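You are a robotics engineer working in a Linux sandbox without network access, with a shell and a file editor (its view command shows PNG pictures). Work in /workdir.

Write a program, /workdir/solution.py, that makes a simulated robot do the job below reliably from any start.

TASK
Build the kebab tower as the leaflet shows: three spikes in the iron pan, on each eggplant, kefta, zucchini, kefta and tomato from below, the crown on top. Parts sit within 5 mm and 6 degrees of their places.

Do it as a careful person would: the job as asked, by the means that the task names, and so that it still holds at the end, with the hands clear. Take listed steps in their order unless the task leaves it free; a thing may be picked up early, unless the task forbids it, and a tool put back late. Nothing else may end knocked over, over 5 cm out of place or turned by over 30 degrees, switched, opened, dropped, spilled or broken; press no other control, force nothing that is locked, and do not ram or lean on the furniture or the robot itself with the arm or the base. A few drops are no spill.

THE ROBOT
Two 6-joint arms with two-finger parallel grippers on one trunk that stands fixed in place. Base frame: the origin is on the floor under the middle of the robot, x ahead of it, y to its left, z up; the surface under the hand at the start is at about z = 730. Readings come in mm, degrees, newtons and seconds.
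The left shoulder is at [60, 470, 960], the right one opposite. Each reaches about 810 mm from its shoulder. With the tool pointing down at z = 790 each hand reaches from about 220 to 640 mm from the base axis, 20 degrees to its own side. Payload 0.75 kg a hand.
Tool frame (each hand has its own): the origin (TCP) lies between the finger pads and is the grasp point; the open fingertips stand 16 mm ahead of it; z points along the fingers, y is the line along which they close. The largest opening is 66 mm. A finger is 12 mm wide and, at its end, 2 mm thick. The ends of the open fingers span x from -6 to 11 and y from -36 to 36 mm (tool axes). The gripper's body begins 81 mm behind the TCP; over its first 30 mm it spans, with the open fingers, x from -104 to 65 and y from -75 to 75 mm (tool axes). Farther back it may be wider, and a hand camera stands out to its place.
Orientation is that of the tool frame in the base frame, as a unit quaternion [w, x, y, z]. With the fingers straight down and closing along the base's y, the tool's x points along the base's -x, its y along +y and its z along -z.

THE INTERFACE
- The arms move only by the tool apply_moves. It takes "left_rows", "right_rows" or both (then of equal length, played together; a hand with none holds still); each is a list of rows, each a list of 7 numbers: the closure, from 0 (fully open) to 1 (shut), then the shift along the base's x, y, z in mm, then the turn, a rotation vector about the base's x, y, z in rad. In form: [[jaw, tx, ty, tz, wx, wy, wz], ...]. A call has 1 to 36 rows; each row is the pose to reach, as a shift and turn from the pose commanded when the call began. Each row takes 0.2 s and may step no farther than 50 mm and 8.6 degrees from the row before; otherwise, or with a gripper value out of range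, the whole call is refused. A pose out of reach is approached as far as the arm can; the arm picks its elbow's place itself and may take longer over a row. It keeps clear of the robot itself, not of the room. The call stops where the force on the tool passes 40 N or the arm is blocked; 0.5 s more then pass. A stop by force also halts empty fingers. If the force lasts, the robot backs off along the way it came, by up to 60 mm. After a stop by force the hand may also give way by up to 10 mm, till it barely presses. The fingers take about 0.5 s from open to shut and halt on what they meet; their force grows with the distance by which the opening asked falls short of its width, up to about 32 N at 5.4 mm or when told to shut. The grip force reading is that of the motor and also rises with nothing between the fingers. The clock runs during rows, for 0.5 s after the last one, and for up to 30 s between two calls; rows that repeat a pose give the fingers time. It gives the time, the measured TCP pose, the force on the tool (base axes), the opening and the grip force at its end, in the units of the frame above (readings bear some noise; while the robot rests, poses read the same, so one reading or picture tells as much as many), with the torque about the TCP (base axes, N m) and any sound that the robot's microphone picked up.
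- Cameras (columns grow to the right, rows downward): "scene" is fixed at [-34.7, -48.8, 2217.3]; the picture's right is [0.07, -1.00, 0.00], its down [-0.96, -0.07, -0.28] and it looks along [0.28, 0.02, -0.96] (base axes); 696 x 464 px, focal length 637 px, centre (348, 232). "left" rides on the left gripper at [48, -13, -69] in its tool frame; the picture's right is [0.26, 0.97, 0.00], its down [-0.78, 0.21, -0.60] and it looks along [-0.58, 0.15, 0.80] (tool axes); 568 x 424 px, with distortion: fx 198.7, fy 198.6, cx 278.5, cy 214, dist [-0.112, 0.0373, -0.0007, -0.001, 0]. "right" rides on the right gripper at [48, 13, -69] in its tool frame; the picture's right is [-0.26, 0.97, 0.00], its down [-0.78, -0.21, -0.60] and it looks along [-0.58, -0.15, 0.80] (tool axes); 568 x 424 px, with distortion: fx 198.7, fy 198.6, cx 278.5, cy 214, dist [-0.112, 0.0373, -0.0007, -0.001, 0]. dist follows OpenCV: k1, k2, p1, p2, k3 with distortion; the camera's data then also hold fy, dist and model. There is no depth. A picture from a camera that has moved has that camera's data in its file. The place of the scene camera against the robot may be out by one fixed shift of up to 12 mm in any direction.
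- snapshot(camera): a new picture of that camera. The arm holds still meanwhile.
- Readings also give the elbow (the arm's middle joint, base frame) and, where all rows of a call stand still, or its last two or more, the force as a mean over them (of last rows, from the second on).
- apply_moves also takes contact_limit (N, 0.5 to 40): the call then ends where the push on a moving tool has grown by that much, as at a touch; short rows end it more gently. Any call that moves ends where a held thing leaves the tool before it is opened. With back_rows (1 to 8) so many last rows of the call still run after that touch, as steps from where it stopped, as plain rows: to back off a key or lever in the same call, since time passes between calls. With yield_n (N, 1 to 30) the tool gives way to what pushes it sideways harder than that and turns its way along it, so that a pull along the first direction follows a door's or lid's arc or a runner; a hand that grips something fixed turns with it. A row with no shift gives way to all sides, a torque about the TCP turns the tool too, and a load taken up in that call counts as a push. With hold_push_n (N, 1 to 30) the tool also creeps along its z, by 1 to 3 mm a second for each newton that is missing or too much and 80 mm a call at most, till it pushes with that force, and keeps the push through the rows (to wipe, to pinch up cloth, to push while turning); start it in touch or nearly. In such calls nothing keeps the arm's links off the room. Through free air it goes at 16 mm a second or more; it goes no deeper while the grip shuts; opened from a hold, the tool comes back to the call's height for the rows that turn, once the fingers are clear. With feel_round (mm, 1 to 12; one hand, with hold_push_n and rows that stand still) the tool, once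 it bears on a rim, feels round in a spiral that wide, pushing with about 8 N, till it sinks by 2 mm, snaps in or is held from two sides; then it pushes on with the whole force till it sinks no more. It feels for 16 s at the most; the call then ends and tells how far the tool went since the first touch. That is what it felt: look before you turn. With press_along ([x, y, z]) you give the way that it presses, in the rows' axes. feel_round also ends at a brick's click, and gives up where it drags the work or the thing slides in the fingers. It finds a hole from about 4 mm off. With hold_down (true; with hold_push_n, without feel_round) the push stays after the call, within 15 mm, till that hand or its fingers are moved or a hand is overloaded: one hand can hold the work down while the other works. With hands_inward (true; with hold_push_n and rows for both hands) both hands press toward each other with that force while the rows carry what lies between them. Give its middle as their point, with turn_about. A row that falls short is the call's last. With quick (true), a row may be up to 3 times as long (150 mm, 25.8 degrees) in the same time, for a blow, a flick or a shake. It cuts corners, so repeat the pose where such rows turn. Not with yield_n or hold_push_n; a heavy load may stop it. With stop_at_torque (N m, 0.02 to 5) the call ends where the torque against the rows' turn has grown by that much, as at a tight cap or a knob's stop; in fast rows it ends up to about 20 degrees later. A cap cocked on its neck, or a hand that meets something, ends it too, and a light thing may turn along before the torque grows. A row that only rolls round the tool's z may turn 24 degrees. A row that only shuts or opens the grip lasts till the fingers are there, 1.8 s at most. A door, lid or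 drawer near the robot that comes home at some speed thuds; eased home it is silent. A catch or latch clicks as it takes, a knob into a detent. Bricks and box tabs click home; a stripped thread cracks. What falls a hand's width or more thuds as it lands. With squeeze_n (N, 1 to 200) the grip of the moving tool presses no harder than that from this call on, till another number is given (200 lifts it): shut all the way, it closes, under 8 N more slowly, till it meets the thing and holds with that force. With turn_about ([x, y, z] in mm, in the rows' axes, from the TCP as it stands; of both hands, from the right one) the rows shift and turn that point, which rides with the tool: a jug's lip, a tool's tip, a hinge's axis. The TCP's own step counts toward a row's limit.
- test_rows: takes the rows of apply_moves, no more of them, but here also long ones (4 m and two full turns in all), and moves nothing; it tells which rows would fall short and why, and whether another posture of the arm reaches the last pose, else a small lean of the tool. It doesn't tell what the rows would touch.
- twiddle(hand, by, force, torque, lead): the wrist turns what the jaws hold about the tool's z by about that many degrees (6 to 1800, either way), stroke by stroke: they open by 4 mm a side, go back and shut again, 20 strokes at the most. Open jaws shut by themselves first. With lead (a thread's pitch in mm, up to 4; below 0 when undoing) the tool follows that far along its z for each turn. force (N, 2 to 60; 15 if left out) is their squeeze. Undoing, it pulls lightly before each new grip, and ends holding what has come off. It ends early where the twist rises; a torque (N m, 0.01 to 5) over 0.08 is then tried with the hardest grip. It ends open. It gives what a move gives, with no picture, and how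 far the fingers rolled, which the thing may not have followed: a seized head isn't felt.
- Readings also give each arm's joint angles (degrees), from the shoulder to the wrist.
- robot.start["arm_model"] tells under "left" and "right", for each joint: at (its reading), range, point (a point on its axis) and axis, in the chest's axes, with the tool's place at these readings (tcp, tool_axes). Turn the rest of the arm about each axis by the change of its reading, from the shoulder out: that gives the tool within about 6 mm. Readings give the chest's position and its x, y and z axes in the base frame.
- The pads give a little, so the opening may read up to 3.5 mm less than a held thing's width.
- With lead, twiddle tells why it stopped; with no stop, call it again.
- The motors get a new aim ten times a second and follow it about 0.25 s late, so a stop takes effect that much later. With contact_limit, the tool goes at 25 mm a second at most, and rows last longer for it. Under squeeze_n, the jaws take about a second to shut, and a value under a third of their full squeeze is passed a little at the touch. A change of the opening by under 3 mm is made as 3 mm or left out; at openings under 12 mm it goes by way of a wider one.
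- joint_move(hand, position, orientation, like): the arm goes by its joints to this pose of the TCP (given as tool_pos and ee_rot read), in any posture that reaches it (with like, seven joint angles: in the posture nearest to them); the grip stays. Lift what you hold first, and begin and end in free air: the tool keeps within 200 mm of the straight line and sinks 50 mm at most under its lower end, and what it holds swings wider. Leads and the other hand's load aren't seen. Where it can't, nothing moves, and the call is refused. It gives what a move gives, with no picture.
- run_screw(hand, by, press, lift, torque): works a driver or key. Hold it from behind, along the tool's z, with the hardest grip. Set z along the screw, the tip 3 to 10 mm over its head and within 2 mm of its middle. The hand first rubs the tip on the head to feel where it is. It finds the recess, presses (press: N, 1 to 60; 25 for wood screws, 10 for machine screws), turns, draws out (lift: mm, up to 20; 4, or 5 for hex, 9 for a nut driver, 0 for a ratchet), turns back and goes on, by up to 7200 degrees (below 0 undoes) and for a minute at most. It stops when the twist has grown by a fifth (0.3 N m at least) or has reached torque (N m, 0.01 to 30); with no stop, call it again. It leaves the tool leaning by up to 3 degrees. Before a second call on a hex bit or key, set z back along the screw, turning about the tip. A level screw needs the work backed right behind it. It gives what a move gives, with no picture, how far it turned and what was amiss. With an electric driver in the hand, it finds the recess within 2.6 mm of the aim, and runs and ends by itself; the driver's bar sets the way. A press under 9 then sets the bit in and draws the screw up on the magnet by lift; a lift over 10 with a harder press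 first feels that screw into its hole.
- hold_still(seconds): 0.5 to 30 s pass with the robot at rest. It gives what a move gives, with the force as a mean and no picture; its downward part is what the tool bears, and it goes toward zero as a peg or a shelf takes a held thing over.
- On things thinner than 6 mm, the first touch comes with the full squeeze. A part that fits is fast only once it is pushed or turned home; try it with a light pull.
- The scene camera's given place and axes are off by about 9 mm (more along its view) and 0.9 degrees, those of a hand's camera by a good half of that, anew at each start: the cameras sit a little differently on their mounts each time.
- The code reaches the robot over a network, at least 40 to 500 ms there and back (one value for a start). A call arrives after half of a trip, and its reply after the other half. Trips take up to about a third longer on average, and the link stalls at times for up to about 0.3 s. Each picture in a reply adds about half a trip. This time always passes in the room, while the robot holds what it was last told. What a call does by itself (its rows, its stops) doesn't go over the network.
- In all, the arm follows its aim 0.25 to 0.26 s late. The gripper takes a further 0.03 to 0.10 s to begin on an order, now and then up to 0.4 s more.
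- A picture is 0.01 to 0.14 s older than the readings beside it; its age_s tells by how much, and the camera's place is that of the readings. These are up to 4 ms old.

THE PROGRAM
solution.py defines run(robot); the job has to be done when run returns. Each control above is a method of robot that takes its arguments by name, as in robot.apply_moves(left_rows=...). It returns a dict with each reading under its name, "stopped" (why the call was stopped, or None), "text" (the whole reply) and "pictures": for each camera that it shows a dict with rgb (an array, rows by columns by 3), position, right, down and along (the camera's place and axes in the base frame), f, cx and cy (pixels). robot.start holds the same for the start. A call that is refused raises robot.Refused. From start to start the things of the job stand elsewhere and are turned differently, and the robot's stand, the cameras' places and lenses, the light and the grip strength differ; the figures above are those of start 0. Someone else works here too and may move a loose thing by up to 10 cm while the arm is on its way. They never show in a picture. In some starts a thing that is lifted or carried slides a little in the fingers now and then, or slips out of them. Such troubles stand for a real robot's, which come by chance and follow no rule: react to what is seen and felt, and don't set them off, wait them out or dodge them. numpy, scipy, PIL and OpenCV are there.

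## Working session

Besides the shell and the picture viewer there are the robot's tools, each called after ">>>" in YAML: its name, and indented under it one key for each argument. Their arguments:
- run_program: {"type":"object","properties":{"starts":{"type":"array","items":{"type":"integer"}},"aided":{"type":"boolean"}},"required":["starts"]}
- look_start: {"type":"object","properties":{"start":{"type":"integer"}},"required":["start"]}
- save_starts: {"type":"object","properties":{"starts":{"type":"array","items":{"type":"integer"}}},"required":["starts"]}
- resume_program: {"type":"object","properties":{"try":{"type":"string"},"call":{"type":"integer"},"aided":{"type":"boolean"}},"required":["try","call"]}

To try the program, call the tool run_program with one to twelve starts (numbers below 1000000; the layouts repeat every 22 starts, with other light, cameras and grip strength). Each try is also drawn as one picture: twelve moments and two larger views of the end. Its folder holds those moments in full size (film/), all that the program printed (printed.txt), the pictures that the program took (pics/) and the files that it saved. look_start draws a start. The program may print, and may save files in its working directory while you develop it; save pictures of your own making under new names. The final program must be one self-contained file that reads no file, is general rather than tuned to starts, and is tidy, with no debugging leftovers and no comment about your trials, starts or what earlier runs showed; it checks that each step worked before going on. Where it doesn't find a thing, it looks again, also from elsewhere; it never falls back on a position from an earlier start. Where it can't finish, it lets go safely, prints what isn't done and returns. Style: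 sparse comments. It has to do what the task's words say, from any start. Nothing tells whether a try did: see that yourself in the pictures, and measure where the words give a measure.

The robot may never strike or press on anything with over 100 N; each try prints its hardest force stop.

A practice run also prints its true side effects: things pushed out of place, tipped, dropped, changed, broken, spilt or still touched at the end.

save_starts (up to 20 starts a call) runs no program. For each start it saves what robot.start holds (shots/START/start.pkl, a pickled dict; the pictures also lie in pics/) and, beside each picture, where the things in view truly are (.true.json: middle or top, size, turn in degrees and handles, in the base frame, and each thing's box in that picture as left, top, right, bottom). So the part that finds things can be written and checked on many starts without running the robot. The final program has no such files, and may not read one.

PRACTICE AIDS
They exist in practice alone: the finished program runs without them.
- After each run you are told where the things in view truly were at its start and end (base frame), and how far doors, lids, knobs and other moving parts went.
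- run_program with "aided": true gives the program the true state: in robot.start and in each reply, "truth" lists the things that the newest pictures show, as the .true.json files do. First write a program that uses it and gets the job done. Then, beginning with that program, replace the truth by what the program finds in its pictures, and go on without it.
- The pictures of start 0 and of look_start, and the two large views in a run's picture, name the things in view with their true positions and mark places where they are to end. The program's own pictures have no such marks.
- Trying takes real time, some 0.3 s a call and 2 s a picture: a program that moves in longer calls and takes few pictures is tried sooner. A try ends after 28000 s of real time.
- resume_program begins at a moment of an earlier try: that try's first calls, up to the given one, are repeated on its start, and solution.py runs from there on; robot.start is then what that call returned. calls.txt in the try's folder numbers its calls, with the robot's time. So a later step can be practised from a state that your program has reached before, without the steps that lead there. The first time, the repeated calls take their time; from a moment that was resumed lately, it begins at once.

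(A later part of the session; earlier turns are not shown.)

```bash
cd /workdir && sed -n 128,180p src/c_view.py && sed -n 1,32p src/d_find.py
```

```text
    fine = np.clip(0.5 * (a - c) / np.minimum(a - 2 * b + c, -1e-9), -0.5, 0.5)
    quality = view.edginess(line[rows, best + 1], normals) * (peaks[rows, best] > 0)
    return offsets[best + 1] + 0.5 * fine, quality


def doubt(shift, rise, lean, yaw):
    return np.array([shift, shift, rise, *np.radians([lean, lean, yaw])]) + 1e-6


def refine(views, free, others=(), loose=(), reaches=(5, 4, 3, 2, 2)):
    """Fits bodies to the edges in the views. free and loose pair bodies and views with the doubt in their poses."""
    movers = [m for m, _ in (*free, *loose)]
    bodies = [b for b, _ in free]
    others = bodies + [other for other in others if other not in bodies]
    stiffness = np.concatenate([d for _, d in (*free, *loose)]) ** -2.0
    moved = np.zeros(len(stiffness))
    pivot = bodies[0].p.copy()
    for reach in reaches:
        rows, misses, trust = [np.zeros((0, len(moved)))], [np.zeros(0)], [np.zeros(0)]
        for view in views:
            for body in bodies:
                X, normals, weights = outline(view, body, others)
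                if len(X) < 5:
                    continue
                uv = view.project(X)
                g = np.stack([((view.project(X + 0.1 * e) - uv) * normals).sum(1) * 10 for e in np.eye(3)], 1)
                J = np.zeros((len(X), len(moved)))
                for mover, about, sign in ((body, body.p, 1), (view, pivot, -1)):
                    if mover in movers:
                        k = 6 * movers.index(mover)
                        J[:, k:k + 6] = sign * np.c_[g, np.cross(X - about, g)]
                miss, quality = edge_offsets(view, X, normals, reach)
                rows.append(J), misses.append(miss), trust.append(weights * quality)
        J, miss, trust = np.vstack(rows), np.concatenate(misses), np.concatenate(trust)
        step = np.zeros(len(moved))
        for width in (reach, reach / 2, reach / 3, reach / 3):
            w = trust / (1 + ((miss - J @ step) / width) ** 2) ** 2
            step = np.linalg.solve(J.T @ (J * w[:, None]) + np.diag(stiffness), J.T @ (w * miss) - stiffness * moved)
        moved += step
        for mover, part in zip(movers, step.reshape(-1, 6)):
            mover.nudge(part) if isinstance(mover, Body) else mover.nudge(part, pivot)


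def support(view, body, others=(), least=12):
    """The share of a body's visible contour that lies on edges."""
    X, normals, weights = outline(view, body, others)
    if len(X) < least:
        return 0.0
    miss, quality = edge_offsets(view, X, normals, 2)
    return np.average(np.minimum(quality / 0.35, 1) * (np.abs(miss) < 1.3), weights=weights)
# ---------------------------------------------------------------- finding things on the table

AREA = (np.arange(215, 800, 2.0), np.arange(-660, 520, 2.0))
MAP = grid(*AREA).reshape(len(AREA[0]), len(AREA[1]), 2)


class Plan:
    """A view laid flat on a level plane, in colours relative to the table's wood."""

    def __init__(self, view, height):
        self.X = np.dstack([MAP, np.full(MAP.shape[:2], TABLE + height)])
        coarse = self.X[::2, ::2].reshape(-1, 3)
        seen = view.clear(coarse) & (unit(view.C - coarse)[:, 2] > 0.35)
        self.seen = np.kron(seen.reshape(self.X[::2, ::2].shape[:2]), np.ones((2, 2)))[:MAP.shape[0], :MAP.shape[1]]
        self.seen = self.seen.astype(np.float32)
        self.red, self.yellow, self.light, self.glare = cv2.split(sample(view.tint, view.project(self.X)) - wood(view))

    def grey(self):
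        return np.exp(-((self.red + 0.18) / 0.16) ** 2 - ((self.yellow + 0.28) / 0.17) ** 2)

    def mean(self, values, inner, outer):
        reach = span(outer, 2)
        r = np.hypot(*np.meshgrid(reach, reach))
        kernel = ((r >= inner) & (r <= outer)).astype(np.float32)
        share = cv2.filter2D(self.seen, -1, kernel / kernel.sum())
        return cv2.filter2D((values * self.seen).astype(np.float32), -1, kernel / kernel.sum()) / (share + 0.1) * 1.1

    def peaks(self, score, least, apart):
        top = (score == ndimage.maximum_filter(score, int(apart) | 1)) & (score > least) & (self.seen > 0)
        return self.X[top][np.argsort(-score[top])]
```

```bash
cd /workdir && cat src/e_arm.py src/f_calib.py
```

```text
# ---------------------------------------------------------------- arms

SHOULDERS = {"left": np.array([60.0, 470, 960]), "right": np.array([60.0, -470, 960])}
UPPER_ARM, FOREARM, HAND = np.array([59.55, 0, 300]), 300.0, 199.7
LOWEST, HIGHEST = np.radians([[-120, -70, 22, -160, 10, -168], [120, 69.2, 163, 160, 115, 168]])
STRETCHED, WIDEST = np.radians(20.5), 66.0


class Trouble(Exception):
    """A step has not worked."""


class Stuck(Trouble):
    """What is known of the table allows no next step."""


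def about(axis, angle):
    i, j = (axis + 1) % 3, (axis + 2) % 3
    R = np.zeros(np.shape(angle) + (3, 3))
    R[..., axis, axis] = 1
    R[..., i, i] = R[..., j, j] = np.cos(angle)
    R[..., j, i], R[..., i, j] = np.sin(angle), -np.sin(angle)
    return R


def facing(azimuth, tilt):
    """Tool axes for fingers that lean from straight down toward the azimuth, with the camera below them."""
    return about(2, np.radians(azimuth)) @ about(1, np.radians(180 - np.asarray(tilt)))


def links(side, q):
    upper = about(2, q[..., 0]) @ about(1, q[..., 1])
    lower = upper @ about(1, q[..., 2])
    R = lower @ about(2, q[..., 3]) @ about(1, q[..., 4]) @ about(2, q[..., 5])
    elbow = SHOULDERS[side] + upper @ UPPER_ARM
    wrist = elbow + FOREARM * lower[..., 2]
    return pose(wrist + HAND * R[..., 2], R), wrist, elbow


def joints(side, T):
    d = T[..., :3, 3] - HAND * T[..., :3, 2] - SHOULDERS[side]
    upper, kink = norm(UPPER_ARM), np.arctan2(UPPER_ARM[0], UPPER_ARM[2])
    bend = np.arccos(np.clip(((d * d).sum(-1) - upper ** 2 - FOREARM ** 2) / (2 * upper * FOREARM), -1, 1))
    q1, q3 = np.arctan2(d[..., 1], d[..., 0]), bend + kink
    q2 = np.arctan2(norm(d[..., :2], axis=-1), d[..., 2]) - np.arctan2(FOREARM * np.sin(bend), upper + FOREARM * np.cos(bend)) - kink
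    W = about(1, -q2 - q3) @ about(2, -q1) @ T[..., :3, :3]
    q4, q6 = np.arctan2(W[..., 1, 2], W[..., 0, 2]), np.arctan2(W[..., 2, 1], -W[..., 2, 0])
    return np.stack([q1, q2, q3, q4, np.arccos(np.clip(W[..., 2, 2], -1, 1)), q6], -1)


def eased(steps):
    return (1 - np.cos(np.linspace(0, np.pi, steps + 1)[1:])) / 2


class Arm:
    """Poses here are true ones: readings corrected by the errors that the cameras reveal."""

    def __init__(self, robot, side):
        self.robot, self.side = robot, side
        self.offsets, self.tool = np.zeros(6), np.eye(4)
        self.closure, self.load, self.hold, self.origin = 0.0, None, None, None
        self.read(robot.start)
        self.mount = inv(self.pose) @ View(robot.start["pictures"][side]).pose
        self.command, self.synced = self.q - self.give(self.q)[0], False

    def read(self, reply):
        w, x, y, z = reply[self.side + "_ee_rot"]
        self.q = joints(self.side, pose(reply[self.side + "_tool_pos"], Rotation.from_quat([x, y, z, w]).as_matrix()))
        self.width, self.angles = reply[self.side + "_grip_width"], reply[self.side + "_joint angles"]
        self.reply = reply  # dev
        if self.load:
            self.load.pose = self.pose @ self.hold

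    @property
    def pose(self):
        return self.place(self.q)

    def place(self, q):
        return links(self.side, q + self.offsets)[0] @ self.tool

    def solve(self, T):
        return joints(self.side, T @ inv(self.tool)) - self.offsets

    def look(self):
        view = View(self.robot.snapshot(camera=self.side)["pictures"][self.side])
        view.arm, view.q, view.width = self, self.q, self.width
        view.number = count()  # dev
        return self.set_up(view)

    def set_up(self, view):
        T = self.place(view.q)
        view.pose, view.screens = T @ self.mount, [Body("hand", T[:3, 3], T[:3, :3], finger_bulk(view.width), 1.5)]
        return view

    def give(self, q):
        """How far the soft joints sag under the arm's weight, and how far friction makes them trail."""
        T, wrist, elbow = links(self.side, q)
        outward, forearm = about(2, q[..., 0])[..., 0], unit(wrist - elbow)
        a, b, c = (((far - near) * outward).sum(-1) / 300 for near, far in ((SHOULDERS[self.side], elbow), (elbow, wrist), (wrist, T[..., :3, 3])))
        weight, none = np.cross(T[..., :3, 2], -UP), 0 * a
        sag = np.stack([none, 0.15 + 0.99 * a + 0.42 * b + 0.09 * c, 0.51 * b + 0.33 * c - 0.06, 0.38 * (weight * forearm).sum(-1),
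                        0.23 * (weight * unit(np.cross(forearm, T[..., :3, 2]))).sum(-1), none], -1)
        return np.radians(sag), np.radians([0.11, 0.16, 0.32, 0.12, 0.18, 0.15] + np.abs(sag) * [0, 0.57, 0.14, 0, 0, 0])

    def sync(self):
        """Gives the arm an absolute aim, since rows count from an aim that no reading tells."""
        self.command = self.q - self.give(self.q)[0]
        T = links(self.side, self.command)[0]
        x, y, z, w = Rotation.from_matrix(T[:3, :3]).as_quat()
        with suppress(self.robot.Refused):
            self.read(self.robot.joint_move(hand=self.side, position=T[:3, 3].tolist(), orientation=[w, x, y, z], like=list(self.angles)))
            self.synced = True

    def play(self, path):
        """Runs through joint positions, leading each joint by its sag and friction."""
        for part in np.array_split(path, -(-len(path) // 35)):
            ways, (sag, friction) = np.diff([self.q, *part], axis=0), self.give(part)
            commands = part - sag + friction * np.sign(ways) * (np.abs(ways) > 2e-5)
            T, origin = links(self.side, np.vstack([commands, commands[-1]]))[0], links(self.side, self.command)[0]
            rows = np.c_[np.full(len(T), self.closure), T[:, :3, 3] - origin[:3, 3], turn_of(T[:, :3, :3] @ origin[:3, :3].T)]
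            try:
                reply = self.robot.apply_moves(**{self.side + "_rows": rows.tolist()})
            except self.robot.Refused as refusal:
                self.synced = False
                raise Trouble(f"the {self.side} arm refused a move") from refusal
            self.read(reply)
            trace("play", side=self.side, q=self.q, goal=part[-1], command=commands[-1], way=ways[-3:].sum(0), total=ways.sum(0), text=reply["text"], load=self.load and self.load.kind)  # dev
            self.command = commands[-1]
            off = norm(self.pose[:3, 3] - self.place(part[-1])[:3, 3])
            if reply["stopped"] or off > 25 or "out of reach" in reply["text"]:
                note("STOPPED", self.side, reply["stopped"], off, [l for l in reply["text"].splitlines() if not l.startswith(("time", "left_", "right_", "chest"))])  # dev
                self.command, self.synced = self.q - self.give(self.q)[0], False
            if reply["stopped"] or off > 25:
                raise Trouble(f"the {self.side} arm stopped short ({reply['stopped']})")

    def sweep(self, start, goal):
        """Joint positions for a smooth move that is straight in the joints."""
        T = self.place(np.linspace(start, goal, 12))
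        length = norm(np.diff(T[:, :3, 3], axis=0), axis=1).max() * 11
        turn = norm(turn_of(T[1:, :3, :3] @ T[:-1, :3, :3].transpose(0, 2, 1)), axis=1).max() * 11
        steps = int(max(length / 25, np.degrees(turn) / 4.5, np.degrees(np.abs(goal - start).max()) / 6)) + 2
        return start + np.outer(eased(steps), goal - start)

    def line(self, start, goal, pace):
        """Joint positions for a smooth move that is straight in space."""
        shift, turn = goal[:3, 3] - start[:3, 3], turn_of(goal[:3, :3] @ start[:3, :3].T)
        share = eased(int(max(norm(shift) / pace, np.degrees(norm(turn)) / 2.5)) + 2)[:, None]
        return self.solve(pose(start[:3, 3] + share * shift, rot(share * turn) @ start[:3, :3]))

    def glide(self, *goals, pace=12):
        if not self.synced:
            self.sync()
        self.play(np.vstack([self.line(start, goal, pace) for start, goal in zip([self.pose, *goals], goals)]))

    def poise(self, goal, beyond=None):
        """Comes down to a near pose with a run-up that makes the big joints slide, and goes on straight beyond it."""
        if not self.synced:
            self.sync()
        end = self.solve(goal)
        start = end - np.radians([0, 0.8, 0.8, 0, 0, 0])
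        if end[2] < STRETCHED:
            raise Stuck(f"the {self.side} arm does not reach so far")
        onward = [] if beyond is None else [self.line(goal, beyond, 4)]
        self.play(np.vstack([self.sweep(self.q, start), start + np.outer(eased(4), end - start), *onward]))

    def take(self, part):
        """Notes how a part sits in the hand: the jaws centre it, and they line a rod up."""
        T, held = inv(self.pose) @ part.pose, GRIP_HEIGHT.get(part.kind, 0) * UP
        R = rot(np.cross(T[:3, 2], unit(T[:3, 2] * [1, part.kind != "spike", 1]))) @ T[:3, :3]
        self.load, self.hold, self.origin = part, pose(T[:3] @ [*held, 1] * [1, 0, 1] - R @ held, R), part.pose

    def grips(self, kind):
        return max(2, GRIP_WIDTH[kind] - 5) < self.width < GRIP_WIDTH[kind] + 2

    def set_jaws(self, opening):
        """The jaws go to this opening with the next move."""
        self.closure = float(np.clip(1 - opening / WIDEST, 0, 1))

    def grip(self, opening, squeeze=200):
        self.set_jaws(opening)
        rows = [[self.closure, 0, 0, 0, 0, 0, 0]] * (5 if opening == 0 else 2)
        self.read(self.robot.apply_moves(**{self.side + "_rows": rows}, squeeze_n=squeeze))
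# ---------------------------------------------------------------- calibration

USUAL_ERRORS = np.array([0, 0, 0, 0, 0, 0, -0.8, -0.3, -1.9, 0, -0.46, 0])
ERROR_SPREAD = np.array([1.5, 1, 1, 3, 1.2, 2.5, 1, 1, 1, 0.3, 0.3, 0.3])


def fit_mount(arm, views):
    """Places the camera on the hand by the fingers that it sees."""
    for view in views:
        view.pose, view.screens = arm.mount, []
    fingers = Body("fingers", np.zeros(3), solids=finger_edges(views[0].width))
    seek(views[::2], fingers, grid(span(18, 1.5), span(12, 1), span(22, 2), [0], [0], [0]))
    refine(views, [(fingers, doubt(5, 5, 0.3, 0.3))])
    arm.mount = inv(fingers.pose) @ arm.mount


def calibrate(arms, views):
    """Fits the arms' errors so that all views agree on where things lie."""
    def apply(x):
        for arm, errors in zip(arms, USUAL_ERRORS + ERROR_SPREAD * x[:24].reshape(2, 12)):
            arm.offsets, arm.tool = np.radians(errors[:6]), pose(errors[6:9], rot(np.radians(errors[9:])))
        return np.array([view.arm.place(view.q) @ view.arm.mount for view in views])

    def ground(x):
        T = apply(x)[seen_in]
        way = (T[:, :3, :3] @ rays[..., None])[..., 0]
        return T[:, :3, 3] + way * ((level - T[:, 2, 3]) / np.minimum(way[:, 2], -0.1))[:, None]

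    def misses(x):
        T, marks = apply(x)[seen_in], x[24:].reshape(-1, 3)
        off = unit(((marks[label] - T[:, :3, 3])[:, None] @ T[:, :3, :3])[:, 0]) - rays
        return np.r_[350 * off[label >= 0].ravel(), x[:24], (marks[:, 2] - level[first]) / np.where(kinds[first] == "pan", 1, 4)]

    x = np.zeros(24)
    for spreads in ((45, 30, 20, 12, 8), (8,)):
        apply(x)
        sightings = []
        for k, view in enumerate(views):
            pan = find_pan([view.arm.set_up(view)])
            sightings += [(k, food.kind, food.p, FOOD[food.kind][1] + 3) for food in find_food(view, thorough=False)]
            sightings += [(k, "pan", pan.at([0, 0, 20]), 20)] if pan else []
        if len(sightings) < 20:
            raise Trouble("the cameras show too little of the table")
        seen_in, kinds, places, level = map(np.array, zip(*sightings))
        rays, level = np.array([unit((p - views[k].C) @ views[k].R) for k, p in zip(seen_in, places)]), level + TABLE
        far = np.array([max(1, norm(p - views[k].C) / 300) ** 2 for k, p in zip(seen_in, places)])
        i, j = np.nonzero((kinds[:, None] == kinds) & (seen_in[:, None] < seen_in))
        for spread in np.repeat(spreads, 2):
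            scale = np.hypot(far[i], far[j])[:, None] * spread
            X = ground(x)
            weight = np.exp(-((X[i] - X[j]) ** 2).sum(1, keepdims=True) / np.minimum(scale, 50) ** 2) / scale
            x = least_squares(lambda x: np.r_[(weight * np.subtract(*ground(x)[[i, j]])).ravel() * 3, x], x[:24], max_nfev=6).x
        X, label, first = ground(x), np.full(len(kinds), -1), []
        for k in np.argsort(far):
            group = (label < 0) & (kinds == kinds[k]) & (norm(X - X[k], axis=1) < np.minimum(10 + 8 * far, 35))
            if label[k] < 0 and group.sum() > 1:
                label[group] = len(first)
                first.append(k)
        fit = least_squares(misses, np.r_[x, X[first].ravel()], loss="soft_l1", max_nfev=25)
        x = fit.x[:24]
        note("calibration", len(sightings), "sightings", (label >= 0).sum(), "used", len(first), "marks", np.median(np.abs(fit.fun[:-24 - len(first)])))  # dev
    apply(x)
    for view in views:
        view.arm.set_up(view)
    note("errors", USUAL_ERRORS + ERROR_SPREAD * x.reshape(2, 12))  # dev
```

```bash
cd /workdir && cat src/g_plan.py
```

```text
# ---------------------------------------------------------------- planning

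FINGER_BALLS = np.array([(2.5, 1, 14.5, 2), (8.5, 1, 14.5, 2), (1, 3.5, 5, 4), (8, 4, 5, 4), (-2, 7, -8, 6), (9, 7, -8, 6),
                         (-6, 11, -22, 8), (10, 11, -22, 8), (-12, 16, -42, 12), (13, 16, -42, 12), (-10, 17, -64, 13), (10, 17, -64, 13)])
PALM_BALLS = np.vstack([grid([-11, 9], span(60, 20), [-87], [17]), grid([-88, -62], [-10, 10], [-112], [22]),
                        [(36, 0, -84, 15), (-35, 0, -122, 30), (0, 0, -130, 42), (0, 0, -170, 40), (0, 0, -200, 42)]])
AZIMUTHS, TILTS = np.arange(0, 360, 6), np.arange(-10, 71, 5)
CROSSWISE = np.r_[-110:-69:10, 70:111:10]
TURNS = facing(AZIMUTHS[:, None], TILTS)
HOVER = {"spike": 105.0}
STAND = (186.0, 833.0)  # front and top of the space that the robot keeps free round its own stand
NEVER = 1e4


def raised(T, heights):
    return pose(np.multiply.outer(heights, UP)).reshape(np.shape(heights) + (1,) * (T.ndim - 2) + (4, 4)) @ T


def balls(arm, Q, opening, load=None):
    """Centres and radii of balls that cover the hand, its load and the forearm."""
    fingers = FINGER_BALLS + [0, opening / 2, 0, 0]
    local = np.vstack([fingers, fingers * [1, -1, 1, 1], PALM_BALLS, [*arm.mount[:3, 3] - 6 * arm.mount[:3, 2], 14]])
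    if load:
        points = np.vstack([solid.points[::7] for solid in load.solids if solid.facing is None])
        local = np.vstack([local, np.c_[points @ arm.hold[:3, :3].T + arm.hold[:3, 3], np.full(len(points), 3)]])
    T, (_, wrist, elbow) = arm.place(Q), links(arm.side, Q + arm.offsets)
    forearm = wrist[..., None, :] + np.linspace(0.2, 1, 5)[:, None] * (elbow - wrist)[..., None, :]
    X = np.concatenate([local[:, :3] @ np.swapaxes(T[..., :3, :3], -1, -2) + T[..., None, :3, 3], forearm], -2)
    return X, np.r_[local[:, 3], np.full(5, 40)]


def strain(Q):
    room = np.degrees(np.minimum(Q - LOWEST, HIGHEST - Q))
    cost = (np.exp(-np.abs(room) / 8) * [3, 4, 4, 3, 6, 3]).sum(-1) + 1.2 * (Q[..., 3] ** 2 + Q[..., 5] ** 2)
    return np.where(room.min(-1) < 0, NEVER, cost + 40 * np.exp(-np.abs(room[..., 2]) / 14) + 12 * np.exp(-np.abs(room).min(-1) / 2))


def crowding(clearance):
    return np.where(clearance < 2, NEVER, 40 * np.exp(-np.maximum(clearance, 0) / 5))


class Scene:
    """What stands on the table, and where the hands can go."""

    def __init__(self):
        self.ground, self.wall = np.full(MAP.shape[:2], TABLE), np.full(MAP.shape[:2], 1e3)
        self.loose, self.pan, self.stacks, self.tried = [], None, [[], [], [], []], []
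        self.columns, self.rack = [Body("column", shoulder) for shoulder in SHOULDERS.values()], []

    @property
    def tower(self):
        return sum(self.stacks, [])

    @property
    def bodies(self):
        return [*self.loose, *self.tower, *filter(None, [self.pan])]

    @property
    def obstacles(self):
        sockets = [Body("socket", self.pan.at(corner)) for corner in CORNERS] if self.pan else []
        return self.bodies + self.columns + self.rack + sockets

    def clearance(self, arm, Q, opening, skip=(), load=None, beside=None):
        X, r = balls(arm, Q, opening, load)
        room = np.minimum(X[..., 2] - on_map(self.ground, X) + 12 * (r < 7), on_map(self.wall, X))
        room = np.minimum(room, np.maximum(490 - X[..., 1], X[..., 2] - TABLE - np.clip(X[..., 1] - 490, 40, 160)))
        room = np.minimum(room, np.hypot(np.maximum(X[..., 0] - STAND[0], 0), np.maximum(X[..., 2] - STAND[1], 0)))
        for body in self.obstacles:
            if body not in skip and body is not load:
                near = (np.abs(X[..., 0] - body.p[0]) < 190) & (np.abs(X[..., 1] - body.p[1]) < 190)
                room[near] = np.minimum(room[near], body.distance(X[near]))
        if beside:
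            for centre, radius in zip(*beside):
                room = np.minimum(room, np.sqrt(((X - centre) ** 2).sum(-1)) - radius - 8)
        return (room - r).min(-1)

    def rate(self, arm, T, opening, skip=(), beside=None, margin=0):
        """The cost of each pose of the hand."""
        Q = arm.solve(T)
        cost = strain(Q)
        able = cost < NEVER
        cost[able] += crowding(self.clearance(arm, Q[able], opening, skip, beside=beside) - margin)
        return cost

    def grasps(self, body, turns=TURNS, grounded=True):
        """Poses of the hand on a body, and how far each lies above the best grip so as to clear the ground."""
        R, far = body.R @ turns, min(gap(body.p, shoulder) for shoulder in SHOULDERS.values())
        p = body.at(UP * GRIP_HEIGHT.get(body.kind, 0)) - R @ (PAD + UP * np.clip((far - 705) / 4, 0, 6))
        reach = GRIP_WIDTH[body.kind] / 2
        tips = p[..., None, :] + grid([-1, 11], [-reach - 9, -reach, reach, reach + 9], [16]) @ np.swapaxes(R, -1, -2)
        rise = np.maximum(on_map(self.ground, tips) + 2.5 - tips[..., 2], 0).max(-1) * grounded
        return pose(p + rise[..., None] * UP, R), rise

    def rate_pick(self, arm, body, skip=(), turns=TURNS):
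        T, rise = self.grasps(body, turns)
        cost = self.rate(arm, raised(T, HOVER.get(body.kind, 50) * np.array([0, 0.5, 1])), GRIP_WIDTH[body.kind] + 14, [body, *skip])
        tried = sum(30 * np.exp(-((T[..., :3, :3] - R) ** 2).sum((-1, -2)) / 0.3) for p, R in self.tried if gap(p, body.p) < 25)
        return cost.max(0) + np.where(rise > (8 if body.kind == "spike" else 12), NEVER, 0.08 * rise ** 2) + tried

    def rate_fit(self, arm, T, seat):
        """The cost of lowering a part to its seat with these poses of the hand, and the height at which to let go."""
        heights = np.linspace(seat.above, min(seat.slack, 5), 2 + int(seat.above / 13))
        cost = self.rate(arm, raised(T, heights), GRIP_WIDTH[seat.kind] + 10)
        fall = np.where(heights <= seat.slack, 0.15 * heights + 0.5 * np.maximum(heights - 66, 0), NEVER)
        cost = np.maximum.accumulate(cost) + fall.reshape((-1,) + (1,) * (T.ndim - 2))
        return cost.min(0), heights[cost.argmin(0)]

    def rate_jobs(self, arms, bodies, seats, skip=(), tilts=TILTS):
        """The cost of taking each body to each seat, by arm, body, seat and the hand's azimuth and tilt on the body."""
        def rate_seat(arm, seat):
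            copies = symmetry(seat.kind)
            cost = self.rate_fit(arm, self.grasps(seat, turns, seat.ground)[0], seat)[0]
            return np.tile(cost.reshape(copies, -1, len(tilts)).min(0), (copies, 1))

        turns = facing(AZIMUTHS[:, None], tilts)
        picks = np.array([[self.rate_pick(arm, body, skip, turns) for body in bodies] for arm in arms])
        fits = np.array([[rate_seat(arm, seat) for seat in seats] for arm in arms])
        return picks[:, :, None] + fits[:, None] + 0.012 * (tilts - 35) ** 2 * (tilts is TILTS)

    def spots(self, kind, centre, count):
        """Free and level places to lay a part on, near a centre where possible."""
        thin, found = kind == "spike", []
        radius, bottom = (14, -7) if thin else BULK[kind][0][:2]
        X = grid(np.arange(340, 660, 20), np.arange(-500, 421, 20), [TABLE + 15])
        for axis in [unit(spin(a) @ [1, 0, -0.07]) for a in range(0, 360, 45)] if thin else [UP]:
            covered = X[:, None] + np.outer(span(SPIKE / 2 * thin, 17), axis)
            levels = on_map(self.ground, covered[:, :, None] + grid(*[span(radius + 8, radius + 8)] * 2, [0])).reshape(len(X), -1)
            rooms = [body.distance(covered) for body in self.obstacles] + [on_map(self.wall, covered), norm(covered - self.pan.p, axis=-1) - 96]
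            room = np.min(rooms, (0, 2)) - radius
            merit = np.where((np.ptp(levels, axis=1) == 0) & (room > 14), np.minimum(room, 45) - norm((X - centre)[:, :2], axis=1) / 8, -NEVER)
            for _ in range(2 if thin else count):
                best = merit.argmax()
                if merit[best] > -NEVER:
                    p = np.r_[X[best, :2], levels[best, 0] - bottom] - SPIKE / 2 * thin * axis
                    found.append(Seat(kind, p, leaning(axis), 40, ground=True))
                    merit[norm(X - X[best], axis=1) < 50] = -NEVER
        return found

    def route(self, arm, goal, beside):
        """Joint positions to pass on the way to a pose."""
        def leg(a, b):
            if (a.tobytes(), b.tobytes()) not in known:
                length = norm(arm.place(a)[:3, 3] - arm.place(b)[:3, 3]) + 60 * norm(a - b)
                room = self.clearance(arm, np.linspace(a, b, 2 + int(length / 12)), arm.width, load=arm.load, beside=beside)
                known[a.tobytes(), b.tobytes()] = length / 10 + (8 * np.exp(-np.maximum(room, 0) / 7) + NEVER * (room < least)).sum()
            return known[a.tobytes(), b.tobytes()]

        def around(q, shifts):
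            return [q] + [near for near in arm.solve(pose(shifts) @ arm.place(q)) if strain(near) < NEVER and leg(q, near) < NEVER]

        end, known = arm.solve(goal), {}
        least = min(7, self.clearance(arm, np.array([arm.q, end]), arm.width, load=arm.load, beside=beside).min() - 2)
        upward, aside = grid([0], [0], [35, 80, 130, 190, 250]), grid([-90, -40, 0], [-80, 0, 80], [15, 70, 150])
        for shifts, middle in ((upward, []), (aside, []), (aside, [arm.solve(raised(rest_pose(arm), 60))])):
            routes = [[arm.q, a, *middle, b, end] for a in around(arm.q, shifts) for b in around(end, shifts)]
            costs = [sum(map(leg, route, route[1:])) for route in routes]
            if min(costs) < NEVER:
                return routes[np.argmin(costs)]

    def lookout(self, arm, point, worker, path, skip):
        """A pose from which the arm's camera sees a point from the side of the working hand."""
        beside = [np.concatenate(part) for part in zip(*(balls(worker, q, WIDEST) for q in path))]
        R, distance = TURNS[:, ::2, None], np.array([180, 220, 270, 340])
        ray = R @ (arm.mount[:3, :3] @ unit(np.array([0, -0.18, 1])))
        eye = point - distance[:, None] * ray
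        T = pose(eye - R @ arm.mount[:3, 3], R)
        cost = self.rate(arm, T, WIDEST, beside=beside, margin=12) + 0.04 * distance
        own = point - (worker.place(path[0]) @ worker.mount)[:3, 3]
        cost = cost + 30 * (unit(ray[..., :2]) @ unit(own[:2])) ** 2 + 25 * (ray[..., 2] + 0.5) ** 2
        sight = point - np.arange(30, 170, 10)[:, None] * ray[..., None, :]
        for body in self.bodies:
            if body not in skip and body is not worker.load:
                cost = cost + 6 * np.exp(-np.maximum(body.distance(sight).min(-1), 0) / 12)
        if cost.min() >= NEVER:
            raise Trouble("the other hand has no place to watch from")
        return T[np.unravel_index(cost.argmin(), cost.shape)]


class Seat(Body):
    """Where a part is to end: it is lined up so far above, and may be let go at most slack above."""

    def __init__(self, kind, p, R, above, slack=0.0, ground=False):
        super().__init__(kind, p, R)
        self.above, self.slack, self.ground = above, slack, ground


def symmetry(kind):
    return 3 if kind == "crown" else len(AZIMUTHS)


def outlook(arm, x, y, z, turn, tilt):
    side = np.sign(SHOULDERS[arm.side][1])
    p = np.array([x, side * y, z], float)
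    return pose(p, facing(bearing(p - SHOULDERS[arm.side]) + side * turn, tilt))


def rest_pose(arm):
    return outlook(arm, 330, 380, 980, 0, 0)
```

```bash
cd /workdir && sed -n 1,270p src/h_job.py
```

```text
# ---------------------------------------------------------------- the job

OUTLOOKS = np.array([(340, 450, 950, 10, -14), (420, 370, 950, 30, 5), (340, 270, 950, -25, -14), (310, 80, 950, 5, -8),
                     (400, 80, 960, 30, 35), (430, 170, 960, -30, 35), (520, 420, 960, -30, 25)])
SQUEEZE, LIFT = {"spike": 25, "crown": 25}, {"spike": 90}
CROWN_DEPTH, GAP, ENTRY = 12.0, 7.0, 9.0
AWKWARD, RELAY_COST, ATTEMPTS = 42, 80, 10


def cheapest(cost):
    return np.unravel_index(cost.argmin(), cost.shape)


class Cook:
    def __init__(self, robot):
        self.arms, self.scene = [Arm(robot, side) for side in SHOULDERS], Scene()
        self.first_views, self.side_pose, self.dice = [], None, np.random.default_rng(0)

    def other(self, arm):
        return self.arms[arm is self.arms[0]]

    # ---- moving

    def travel(self, arm, goal):
        other = self.other(arm)
        beside = balls(other, other.q, other.width, other.load)
        clash = self.scene.clearance(arm, arm.solve(raised(goal, np.array([0, -40]))), WIDEST, self.scene.bodies, beside=beside)[0] < 10
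        if not other.load and (clash or not self.scene.route(arm, goal, beside)):
            self.drive(other, rest_pose(other))
        self.drive(arm, goal)

    def drive(self, arm, goal):
        other = self.other(arm)
        route = self.scene.route(arm, goal, balls(other, other.q, other.width, other.load))
        if not route:
            raise Stuck(f"there is no free way for the {arm.side} arm")
        legs = [arm.sweep(a, b) for a, b in zip(route, route[1:]) if norm(a - b) > 1e-4]
        if not arm.synced:
            arm.sync()
        if legs:
            arm.play(np.vstack(legs))

    def rest(self):
        for arm in self.arms:
            self.travel(arm, rest_pose(arm))

    # ---- knowing what lies where

    def tour(self, spread=0):
        """Views of the whole table from the empty hands."""
        views = []
        self.rest()
        for arm in self.arms:
            if not arm.load:
                arm.set_jaws(WIDEST)
                for place in OUTLOOKS + spread * self.dice.uniform(-1, 1, OUTLOOKS.shape) * [30, 40, 0, 25, 6]:
                    if strain(arm.solve(outlook(arm, *place))) < NEVER:
                        self.travel(arm, outlook(arm, *place))
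                        views.append(arm.look())
                self.travel(arm, rest_pose(arm))
        return views

    def survey(self, spread):
        scene, views = self.scene, self.tour(spread)
        for arm in self.arms:
            fit_mount(arm, [view for view in views if view.arm is arm])
        calibrate(self.arms, views)
        self.locate_pan(views)
        scene.ground, scene.wall = find_fixtures(views, scene.pan)
        self.notice(views)
        self.first_views = views
        trace("scene", ground=scene.ground, wall=scene.wall, arms=[(a.offsets, a.tool, a.mount) for a in self.arms])  # dev
        show("survey", views, scene.bodies)  # dev

    def locate_pan(self, views):
        """Finds the pan, and with it what has been built on it."""
        scene = self.scene
        if scene.tower and agreement(nearest(views, scene.pan.at(60 * UP)), scene.pan, scene.tower) > 0.5:
            return
        pan = find_pan(views, 0.5 if scene.tower else 0.6)
        if pan is None:
            raise Stuck("the pan is not to be seen")
        seeing = nearest(views, pan.at(60 * UP), 6)
        if scene.tower:
            def moved(yaw):
                return pose(np.r_[pan.p[:2], scene.pan.p[2]], spin(yaw) @ scene.pan.R) @ inv(scene.pan.pose)

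            def merit(yaw):
                tower = [body.copy(moved(yaw)) for body in scene.tower]
                return sum(agreement(seeing[:3], body, tower) for body in tower) - abs(yaw) / 400

            shift = moved(max(range(-60, 61, 2), key=merit))
            for body in [*scene.tower, scene.pan]:
                body.pose = shift @ body.pose
        else:
            scene.pan = turn_pan(seeing, pan)
            refine(seeing, [(scene.pan, doubt(2, 1, 0, 2))])
        note("found pan", scene.pan.p, bearing(scene.pan.R[:, 0]))  # dev

    def missing(self):
        known = [body.kind for body in self.scene.bodies + [arm.load for arm in self.arms if arm.load]]
        return [kind for kind, count in NEEDED.items() if known.count(kind) < count]

    def screened(self, view):
        """The view without what the tower hides."""
        view = copy(view)
        view.screens = view.screens + [Body(part.kind, part.p, part.R, margin=4) for part in self.scene.tower]
        return view

    def notice(self, views, near=None):
        """Adds the loose things in these views that are not known yet."""
        def unknown(body):
            return all(gap(body.p, other.p) > 30 for other in scene.loose)

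        scene, views = self.scene, [self.screened(view) for view in views]
        count = len(scene.loose)  # dev
        for thorough in (False, True)[len(views) == 1:]:
            sightings = [(norm(food.p - view.C), view, food) for view in views for food in find_food(view, near, scene.loose, thorough)]
            for distance, view, food in sorted(sightings, key=lambda sighting: sighting[0]):
                if distance < 480 and unknown(food):
                    seeing = nearest(views, food.p, 3) or [view]
                    food = fit_food(seeing, food, 4, scene.loose)
                    if food.score > 0.62 and unknown(food) and looks_right(seeing, food, scene.loose):
                        scene.loose.append(food)
            if not set(FOOD) & set(self.missing()):
                break
        if "spike" in self.missing():
            spikes = [spike for spike in find_spikes(views) if unknown(spike) and gap(spike.p, scene.pan.p) > 100]
            scene.loose += spikes
            scene.rack += [Body("rack", [*spike.p[:2], TABLE]) for spike in spikes]
        if "crown" in self.missing():
            scene.loose += filter(None, [find_crown(views)])
        for body in scene.loose[count:]:  # dev
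            note("found", body.kind, body.p, "lean", body.lean, "score", body.score)  # dev

    def look_for_fallen_spike(self):
        views = []
        for arm in self.arms:
            arm.set_jaws(WIDEST)
            for earlier in self.first_views:
                if earlier.arm is arm:
                    self.travel(arm, arm.place(earlier.q))
                    views.append(self.screened(arm.look()))
            self.travel(arm, rest_pose(arm))
        spike = find_fallen_spike(self.first_views, views, self.scene.bodies)
        show("fallen", views, [spike] if spike else [])  # dev
        self.scene.loose += filter(None, [spike])

    def confirm(self, view, body, reach):
        """Measures a loose thing anew. False if it is not where it was."""
        others, fresh = [other for other in self.scene.bodies + self.scene.rack if other is not body], body.copy()
        if len(outline(view, body, others)[0]) < 20:
            return False
        if body.kind in FOOD:
            fresh = fit_food([view], body, reach, others)
        elif body.lean > 45:
            fresh = fit_lying_spike([view], body, others)
        else:
            seek([view], fresh, slides(reach, reach / 8), others)
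            refine([view], [(fresh, doubt(3, 1, 0.6, 3 * (body.kind == "crown")))], others)
        score = support(view, fresh, others)
        note("  confirm", body.kind, fresh.p - body.p, "lean", fresh.lean, "score", score)  # dev
        show("confirm", [view], [fresh])  # dev
        sure = body.kind not in FOOD or score > (0.68 if norm(fresh.p - body.p) < 1.5 else 0.8)
        if score < 0.58 or not sure and not looks_right([view], fresh, others):
            return False
        body.pose = fresh.pose
        return True

    def find_again(self, arm, part, reach):
        view = arm.look()
        if self.confirm(view, part, reach):
            return view
        self.scene.loose.remove(part)
        if part.kind in FOOD:
            self.notice([view])
        raise Trouble(f"the {part.kind} is not where it was")

    # ---- taking and laying down

    def fetch(self, kind, sockets):
        """Takes a part of this kind in a hand that can bring it to the first of the sockets."""
        scene, seats = self.scene, [self.seat(kind, k) for k in sockets]
        parts = [body for body in scene.loose if body.kind == kind]
        parts = [part for part in parts if kind == "spike" and part.lean > 45] or parts
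        if not parts:
            raise Stuck(f"no {kind} is to be seen")
        for part in parts:
            if kind in FOOD and part.lean > 60:
                sides = [Body(kind, part.p, leaning(way * part.axis)) for way in (1, -1)]
                part.R = min(sides, key=lambda side: scene.rate_jobs(self.arms, [side], seats[:1], [part]).min()).R
        for bearable in (AWKWARD, NEVER, NEVER):
            cost = scene.rate_jobs(self.arms, parts, seats)
            least = cost.min((0, 3, 4))
            chosen, served = linear_sum_assignment(np.minimum(least, RELAY_COST + 0.01 * np.minimum(least, 1000)))
            best = chosen[served == 0][0] if 0 in served else 0
            if least[best, 0] >= NEVER:
                best = least[:, 0].argmin()
            note("FETCH", kind, sockets[0], parts[best].p, "costs", least.T.ravel())  # dev
            if least[best, 0] >= NEVER:
                self.pass_on(parts, seats[0])
            elif least[best, 0] < bearable or not self.pass_on([parts[best]], seats[0], limit=0.75 * least[best, 0]):
                arm, *turn = cheapest(cost[:, best, 0])
                self.pick(self.arms[arm], parts[best], TURNS[tuple(turn)])
                return self.arms[arm]
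        raise Stuck(f"no hand can bring the {kind} to its place")

    def pass_on(self, parts, seat=None, future=None, limit=NEVER):
        """Lays a part where a hand can take it that reaches the seat, or that has room beside the future tower."""
        scene, kind = self.scene, parts[0].kind
        spots, tilts = scene.spots(kind, np.array([380, 0, 0]), 10), CROSSWISE if kind == "spike" else TILTS
        if not spots:
            return False
        if seat:
            onward = scene.rate_jobs(self.arms, spots, [seat]).min((0, 2, 3, 4))[:, None, None]
        else:
            onward = np.array([min(future.rate_pick(arm, spot).min() for arm in self.arms) for spot in spots])[:, None, None]
        cost = scene.rate_jobs(self.arms, parts, spots, tilts=tilts)
        cost = np.where(np.maximum(cost, onward) < limit, cost + onward, NEVER)
        if cost.min() >= NEVER:
            return False
        arm, part, spot, azimuth, tilt = cheapest(cost)
        note("RELAY", arm, parts[part].p, spots[spot].p, cost.min())  # dev
        self.pick(self.arms[arm], parts[part], facing(AZIMUTHS[azimuth], tilts[tilt]))
        self.lay_down(self.arms[arm], spots[spot])
        return True

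    def grasp(self, arm, part, turn):
        """The hand's pose for this grip, if that still suits the part as it has now been measured."""
        goal = self.scene.grasps(part, turn)[0]
        blocked = self.scene.rate(arm, goal[None], GRIP_WIDTH[part.kind] + 14, [part], margin=-4)[0] >= NEVER
        if blocked or norm(turn_of((inv(goal) @ arm.pose)[:3, :3])) > 0.6:
            raise Trouble(f"this grip does not suit the {part.kind} as it lies")
        return goal

    def pick(self, arm, part, turn):
        scene, width, hover = self.scene, GRIP_WIDTH[part.kind], HOVER.get(part.kind, 50)
        note("  pick", arm.side, "heading", bearing((part.R @ turn)[:, 2]), "tilt", np.degrees(np.arccos(-turn[2, 2])), "rise", scene.grasps(part, turn)[1])  # dev
        scene.tried.append((part.p, part.R @ turn))
        arm.set_jaws(WIDEST)
        self.travel(arm, raised(scene.grasps(part, turn)[0], hover))
        view = self.find_again(arm, part, 10)
        for other in scene.loose:
            if other is not part and gap(other.p, part.p) < 100:
                self.confirm(view, other, 6)
        self.notice([view], part.p)
        goal = self.grasp(arm, part, turn)
        arm.set_jaws(width + 14)
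        arm.glide(raised(goal, 0.7 * hover), raised(goal, 10))
        self.find_again(arm, part, 4)
        best = self.grasp(arm, part, turn)
        for within, higher in ((2.5, 0), (3.5, 1.5), (4.5, 4.5)):
            goal = raised(best, higher)
            arm.poise(goal)
            if norm(goal[:3, 3] - arm.pose[:3, 3]) < within:
                break
        else:
            raise Trouble(f"the hand does not get down to the {part.kind}")
        arm.grip(0, SQUEEZE.get(part.kind, 5))
        note("  gripped", arm.width, "of", width, "miss", (inv(goal) @ arm.pose)[:3, 3], arm.reply[arm.side + "_grip_force"])  # dev
        if not arm.grips(part.kind):
            arm.grip(width + 14)
            arm.glide(raised(arm.pose, hover))
            raise Trouble(f"the {part.kind} was not gripped")
        scene.loose.remove(part)
        arm.take(part)
        level = part.p[2] + LIFT.get(part.kind, 45)
        for _ in range(3):
            if level - part.p[2] > 12:
                arm.glide(raised(arm.pose, level - part.p[2]), pace=8)
```

```bash
cd /workdir && sed -n 270,530p src/h_job.py
```

```text
                arm.glide(raised(arm.pose, level - part.p[2]), pace=8)
                self.follow_load(arm, arm.look())

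    def follow_load(self, arm, view):
        load = arm.load
        if not arm.grips(load.kind):
            raise Trouble(f"the {load.kind} has left the hand")
        score, fresh = find_in_hand(view, load, arm.pose)
        note("  in hand", 0, (inv(arm.pose) @ fresh.pose)[:3, 3], (fresh.p - load.p) @ arm.pose[:3, :3], "lean", fresh.lean, "score", score, "width", arm.width)  # dev
        show("in hand", [view], [fresh])  # dev
        if score < 0.4:
            raise Stuck(f"the {load.kind} is not to be made out in the hand")
        load.pose, arm.hold = fresh.pose, inv(arm.pose) @ fresh.pose

    def approach(self, arm, seat):
        """Brings the load over a seat. Returns the height at which it can be let go."""
        turns = about(2, np.radians(np.arange(0, 360, 360 / symmetry(seat.kind))))
        T = pose(seat.p, seat.R @ turns) @ inv(arm.hold)
        cost, height = self.scene.rate_fit(arm, T, seat)
        best = cost.argmin()
        note("  approach", "cost", cost[best], "height", height[best], "heading", bearing(T[best][:3, 2]), np.degrees(arm.solve(T[best])))  # dev
        if cost[best] >= NEVER:
            raise Stuck(f"the {seat.kind} can't reach its place as it is held")
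        self.travel(arm, raised(T[best], seat.above + 8 + SLIDE.get(seat.kind, 0)))
        return height[best]

    def aim(self, arm, seat, height):
        """The hand's pose that puts its load on the seat's axis, so high above it."""
        load = arm.load
        R = rot(np.cross(load.axis, seat.axis)) @ load.R
        if load.kind == "crown":
            R = spin(wrap(bearing(seat.R[:, 0]) - bearing(R[:, 0]), 120)) @ R
        return pose(seat.p + height * (UP if seat.ground else seat.axis), R) @ inv(arm.hold)

    def lay_down(self, arm, spot):
        part = arm.load
        self.approach(arm, spot)
        with suppress(Stuck):
            self.follow_load(arm, arm.look())
        arm.glide(self.aim(arm, spot, 16))
        arm.poise(self.aim(arm, spot, 1))
        arm.grip(GRIP_WIDTH[part.kind] + 12)
        arm.load = None
        part.R = spin(bearing(part.R[:, 0])) if part.kind == "crown" else spot.R
        self.scene.loose.append(part)
        arm.glide(raised(arm.pose, 50))
        self.find_again(arm, part, 8)

    # ---- fitting a part to the tower

    def seat(self, kind, k):
        stacks = self.scene.stacks
        if kind == "spike":
            return Seat(kind, self.scene.pan.at(CORNERS[k] + SOCKET_FLOOR * UP), np.eye(3), SOCKET - SOCKET_FLOOR + GAP)
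        if kind == "crown":
            tips = np.array([stack[0].at(SPIKE * UP) for stack in stacks[:3]])
            yaw = np.angle(((tips - tips.mean(0)) @ [1, 1j, 0]) @ (CORNERS @ [1, -1j, 0]), deg=True)
            return Seat(kind, tips.mean(0) - CROWN_DEPTH * UP, spin(yaw), CROWN_DEPTH + GAP)
        spike, half = stacks[k][0], FOOD[kind][1]
        level = COLLAR + sum(2 * FOOD[food.kind][1] for food in stacks[k][1:]) + half
        return Seat(kind, spike.at(level * UP), spike.R, SPIKE - level + half + GAP, SPIKE - level - half - 6)

    def measure(self, arm, k):
        """Sees the load and what it goes on from two sides. Returns its seat and how far its lower end is from there."""
        scene, load, own, side = self.scene, arm.load, arm.look(), self.other(arm).look()
        side.screens += own.screens
        self.follow_load(arm, own)
        if load.kind == "spike":
            bases = [(scene.pan, doubt(3, 1, 0.3, 1.5))]
        else:
            bases = [(stack[0], doubt(2, 1, 1, 0)) for stack in (scene.stacks[:3] if load.kind == "crown" else [scene.stacks[k]])]
        others, twin = scene.bodies + [load], load.copy()
        seek([side], twin, np.c_[grid(span(7, 1), span(7, 1), [0]) @ side.R.T, np.zeros((225, 3))], scene.bodies, 0.005)
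        side.C = side.C + load.p - twin.p
        before = [base.pose for base, _ in bases]
        for base, _ in bases:
            if sum(len(outline(view, base, others)[0]) for view in (own, side)) > 12:
                seek([own, side], base, slides(6, 0.5), others, 0.008)
        freedom = doubt(0.3, 0.3, 1.5, 0) if load.kind == "spike" else doubt(1, 1, 2, 2 * (load.kind == "crown"))
        refine([own, side], [(load, freedom), *bases], others, [(side, doubt(2, 2, 0.3, 0.3))], (3, 2, 2, 2))
        arm.hold, self.side_pose = inv(arm.pose) @ load.pose, side.pose
        scores = np.array([[support(view, body, others) for view in (own, side)] for body in [load] + [base for base, _ in bases]])
        note("  measure", "side shift", load.p - twin.p, "base moved", *[b.p - c[:3, 3] for (b, _), c in zip(bases, before)], "lean", load.lean, bases[0][0].lean, "scores", scores.ravel())  # dev
        show("measure", [own, side], [load] + [b for b, _ in bases])  # dev
        for (base, _), was in zip(bases, before):
            for food in next((stack[1:] for stack in scene.stacks if base in stack), []):
                food.pose = base.pose @ inv(was) @ food.pose
        if 0 < scores[1:].max() < 0.45 or scores[0, 1] < 0.4:
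            raise Stuck(f"the place for the {load.kind} is not to be made out")
        seat, bottom = self.seat(load.kind, k), BULK[load.kind][0][1]
        miss = (load.at(bottom * UP) - seat.at(bottom * UP)) @ seat.R
        note("  miss", miss, "above", seat.above, "force", arm.reply[arm.side + "_force"])  # dev
        return seat, miss

    def watch(self, arm, k, lowest):
        """Sets the other hand where its camera sees the fit from the side."""
        scene, helper, seat = self.scene, self.other(arm), self.seat(arm.load.kind, k)
        path = arm.solve(raised(self.aim(arm, seat, 0), np.linspace(seat.above + 10, lowest, 3)))
        point = seat.at((seat.above + (15 if seat.kind == "spike" else -10)) * UP)
        helper.set_jaws(WIDEST)
        self.travel(helper, scene.lookout(helper, point, arm, path, scene.stacks[k] + [scene.pan]))

    def enter(self, arm, k):
        """Lines the load up and lowers it till it has caught. Returns its seat."""
        seat, miss = self.measure(arm, k)
        for _ in range(6):
            if norm(miss[:2]) < 2.5 and -5 < miss[2] - seat.above < 12 and norm(arm.load.axis - seat.axis) < 0.06:
                arm.poise(self.aim(arm, seat, seat.above - 2), self.aim(arm, seat, seat.above - GAP - ENTRY))
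                seat, miss = self.measure(arm, k)
                if norm(miss[:2]) < 4 and miss[2] < seat.above - GAP - 4.5 and norm(arm.load.axis - seat.axis) < 0.12:
                    return seat
                note("  NOT ENTERED")  # dev
                arm.glide(raised(arm.pose, GAP + ENTRY + 5))
            arm.poise(self.aim(arm, seat, seat.above))
            seat, miss = self.measure(arm, k)
        raise Stuck(f"the {arm.load.kind} does not go in")

    def fit(self, arm, k):
        load = arm.load
        lowest = self.approach(arm, self.seat(load.kind, k))
        self.watch(arm, k, lowest)
        clear = arm.pose[2, 3] + {"spike": 45, "crown": 25}.get(load.kind, 5)
        try:
            goal, start = self.aim(arm, self.enter(arm, k), lowest), arm.pose
            arm.glide(goal, pace=9)
            note("  lowered", start[2, 3] - goal[2, 3], "short", arm.pose[2, 3] - goal[2, 3])  # dev
            if arm.pose[2, 3] - goal[2, 3] > max(5, (start[2, 3] - goal[2, 3]) / 2):
                raise Trouble(f"the {load.kind} does not go down")
            arm.grip(GRIP_WIDTH[load.kind] + 10)
            arm.load = None
        finally:
            self.check_grip(arm)
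            arm.glide(raised(arm.pose, max(clear - arm.pose[2, 3], 0)))
        own, side = arm.look(), self.other(arm).look()
        side.pose, side.screens = self.side_pose, side.screens + own.screens
        if not self.seated([own, side], load.kind, k):
            raise Stuck(f"the {load.kind} is not seen in its place")

    def seated(self, views, kind, k):
        """Whether a part is seen in its seat. If so, it now counts to the tower."""
        scene, seat = self.scene, self.seat(kind, k)
        part = Body(kind, seat.p, seat.R)
        seek(views, part, grid(span(3, 1), span(3, 1), span(5, 1), [0], [0], [0]), scene.bodies, 0.01)
        score = settle(views, part, doubt(2, 3, 2, 2), scene.bodies, (3, 2, 2))
        there = score > 0.62 and gap(part.p, seat.p) < 6.5 and -9 < part.p[2] - seat.p[2] < 5 and part.lean < 7
        if kind in FOOD:
            part.pose, there = seat.pose, looks_right(views, part, scene.bodies, 0.24 if there and score > 0.8 else 0.44)
        note("  PLACED", kind, there, part.p - seat.p, part.lean, score)  # dev
        show("placed", views, [part] + scene.stacks[k])  # dev
        if there:
            part.p[2] = seat.p[2]
            scene.stacks[k].append(part)
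        return there

    # ---- the whole

    def check_grip(self, arm):
        """Forgets a load that has slipped out."""
        if arm.load:
            arm.grip(0, SQUEEZE.get(arm.load.kind, 5))
            if not arm.grips(arm.load.kind):
                note("LOST", arm.load.kind, arm.load.p)  # dev
                arm.grip(GRIP_WIDTH[arm.load.kind] + 10)
                arm.load = None
                arm.glide(raised(arm.pose, 40))

    def set_aside(self, arm):
        """Lays the load on a free spot near by, or else where it came from."""
        kind, centre = arm.load.kind, (SHOULDERS[arm.side] + [800, 0, 0]) * [0.45, 0.35, 1]
        for spot in self.scene.spots(kind, centre, 8) + [Seat(kind, arm.origin[:3, 3], arm.origin[:3, :3], 40, ground=True)]:
            with suppress(Stuck):
                return self.lay_down(arm, spot)

    def recover(self, kind, k, stuck):
        """Takes stock after a mishap. True if the part turns out to be in its seat."""
        for arm in self.arms:
            self.check_grip(arm)
            if arm.load and (stuck > (kind == "spike") or arm.load.kind != kind):
                self.set_aside(arm)
        if stuck or self.missing():
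            views, empty = self.tour(1), not any(arm.load for arm in self.arms)
            self.locate_pan(views)
            self.scene.loose = []
            fitted = empty and self.seated(nearest(views, self.seat(kind, k).p, 3), kind, k)
            self.notice(views)
            show("survey", views, self.scene.bodies)  # dev
            if empty and "spike" in self.missing():
                self.look_for_fallen_spike()
            return fitted

    def clear_site(self):
        """Moves the parts that no hand could take once the tower stands in the way."""
        scene, future = self.scene, copy(self.scene)
        future.loose, future.stacks = [], [[Body("skewer", scene.pan.at(corner))] for corner in CORNERS]
        for part in [part for part in scene.loose if part.kind in FOOD]:
            if min(future.rate_pick(arm, part).min() for arm in self.arms) > 25:
                self.pass_on([part], future=future)

    def add(self, kind, sockets):
        """Fits one part to the first of the sockets, trying anew after a mishap."""
        last, stuck = None, 0
        for attempt in range(ATTEMPTS):
            try:
                if last and self.recover(kind, sockets[0], stuck):
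                    return
                holder = next((arm for arm in self.arms if arm.load), None)
                if holder and holder.load.kind != kind:
                    raise Stuck(f"there is no place to lay the {holder.load.kind} down")
                if not holder and (last or not self.scene.tower) and attempt < ATTEMPTS / 2:
                    self.clear_site()
                return self.fit(holder or self.fetch(kind, sockets), sockets[0])
            except Trouble as trouble:
                print(f"Trying again, since {trouble}.")
                note("TROUBLE", trouble)  # dev
                last, stuck = trouble, stuck + 1 if isinstance(trouble, Stuck) else 0
                self.stucks = getattr(self, "stucks", 0) + isinstance(last, Stuck)  # dev
                if self.stucks > 9: break  # dev
        raise last

    def prepare(self):
        """Gets to know the table, with further looks where something is not found."""
        for spread in (0, 1, 1):
            with suppress(Trouble):
                self.notice(self.tour(spread)) if self.first_views else self.survey(spread)
                if not self.missing():
                    break
        if not self.first_views:
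            raise Trouble("the table with the pan could not be made out")

    def build(self):
        self.prepare()
        order = list(np.argsort(-norm(self.scene.pan.at(CORNERS) - SHOULDERS["right"], axis=1)))
        for kind in ["spike", *LAYERS]:
            for done in range(3):
                self.add(kind, order[done:])
        self.add("crown", [3])

    def withdraw(self):
        """Lays down what the hands hold and takes them away from the work."""
        for _ in range(3):
            with suppress(Trouble):
                for arm in self.arms:
                    self.check_grip(arm)
                    if arm.load:
                        self.set_aside(arm)
                return self.rest()


def run(robot):
    from dev.hooks import Counted; robot = Counted(robot)  # dev
    cook = Cook(robot)
    try:
        cook.build()
        print("The tower is built.")
    except Trouble as trouble:
        left = Counter(NEEDED) - Counter(part.kind for part in cook.scene.tower)
        print(f"Not done: {trouble}. Still to be fitted:", ", ".join(f"{count} {kind}" for kind, count in left.items()))
    finally:
        cook.withdraw()
        finish()  # dev
```

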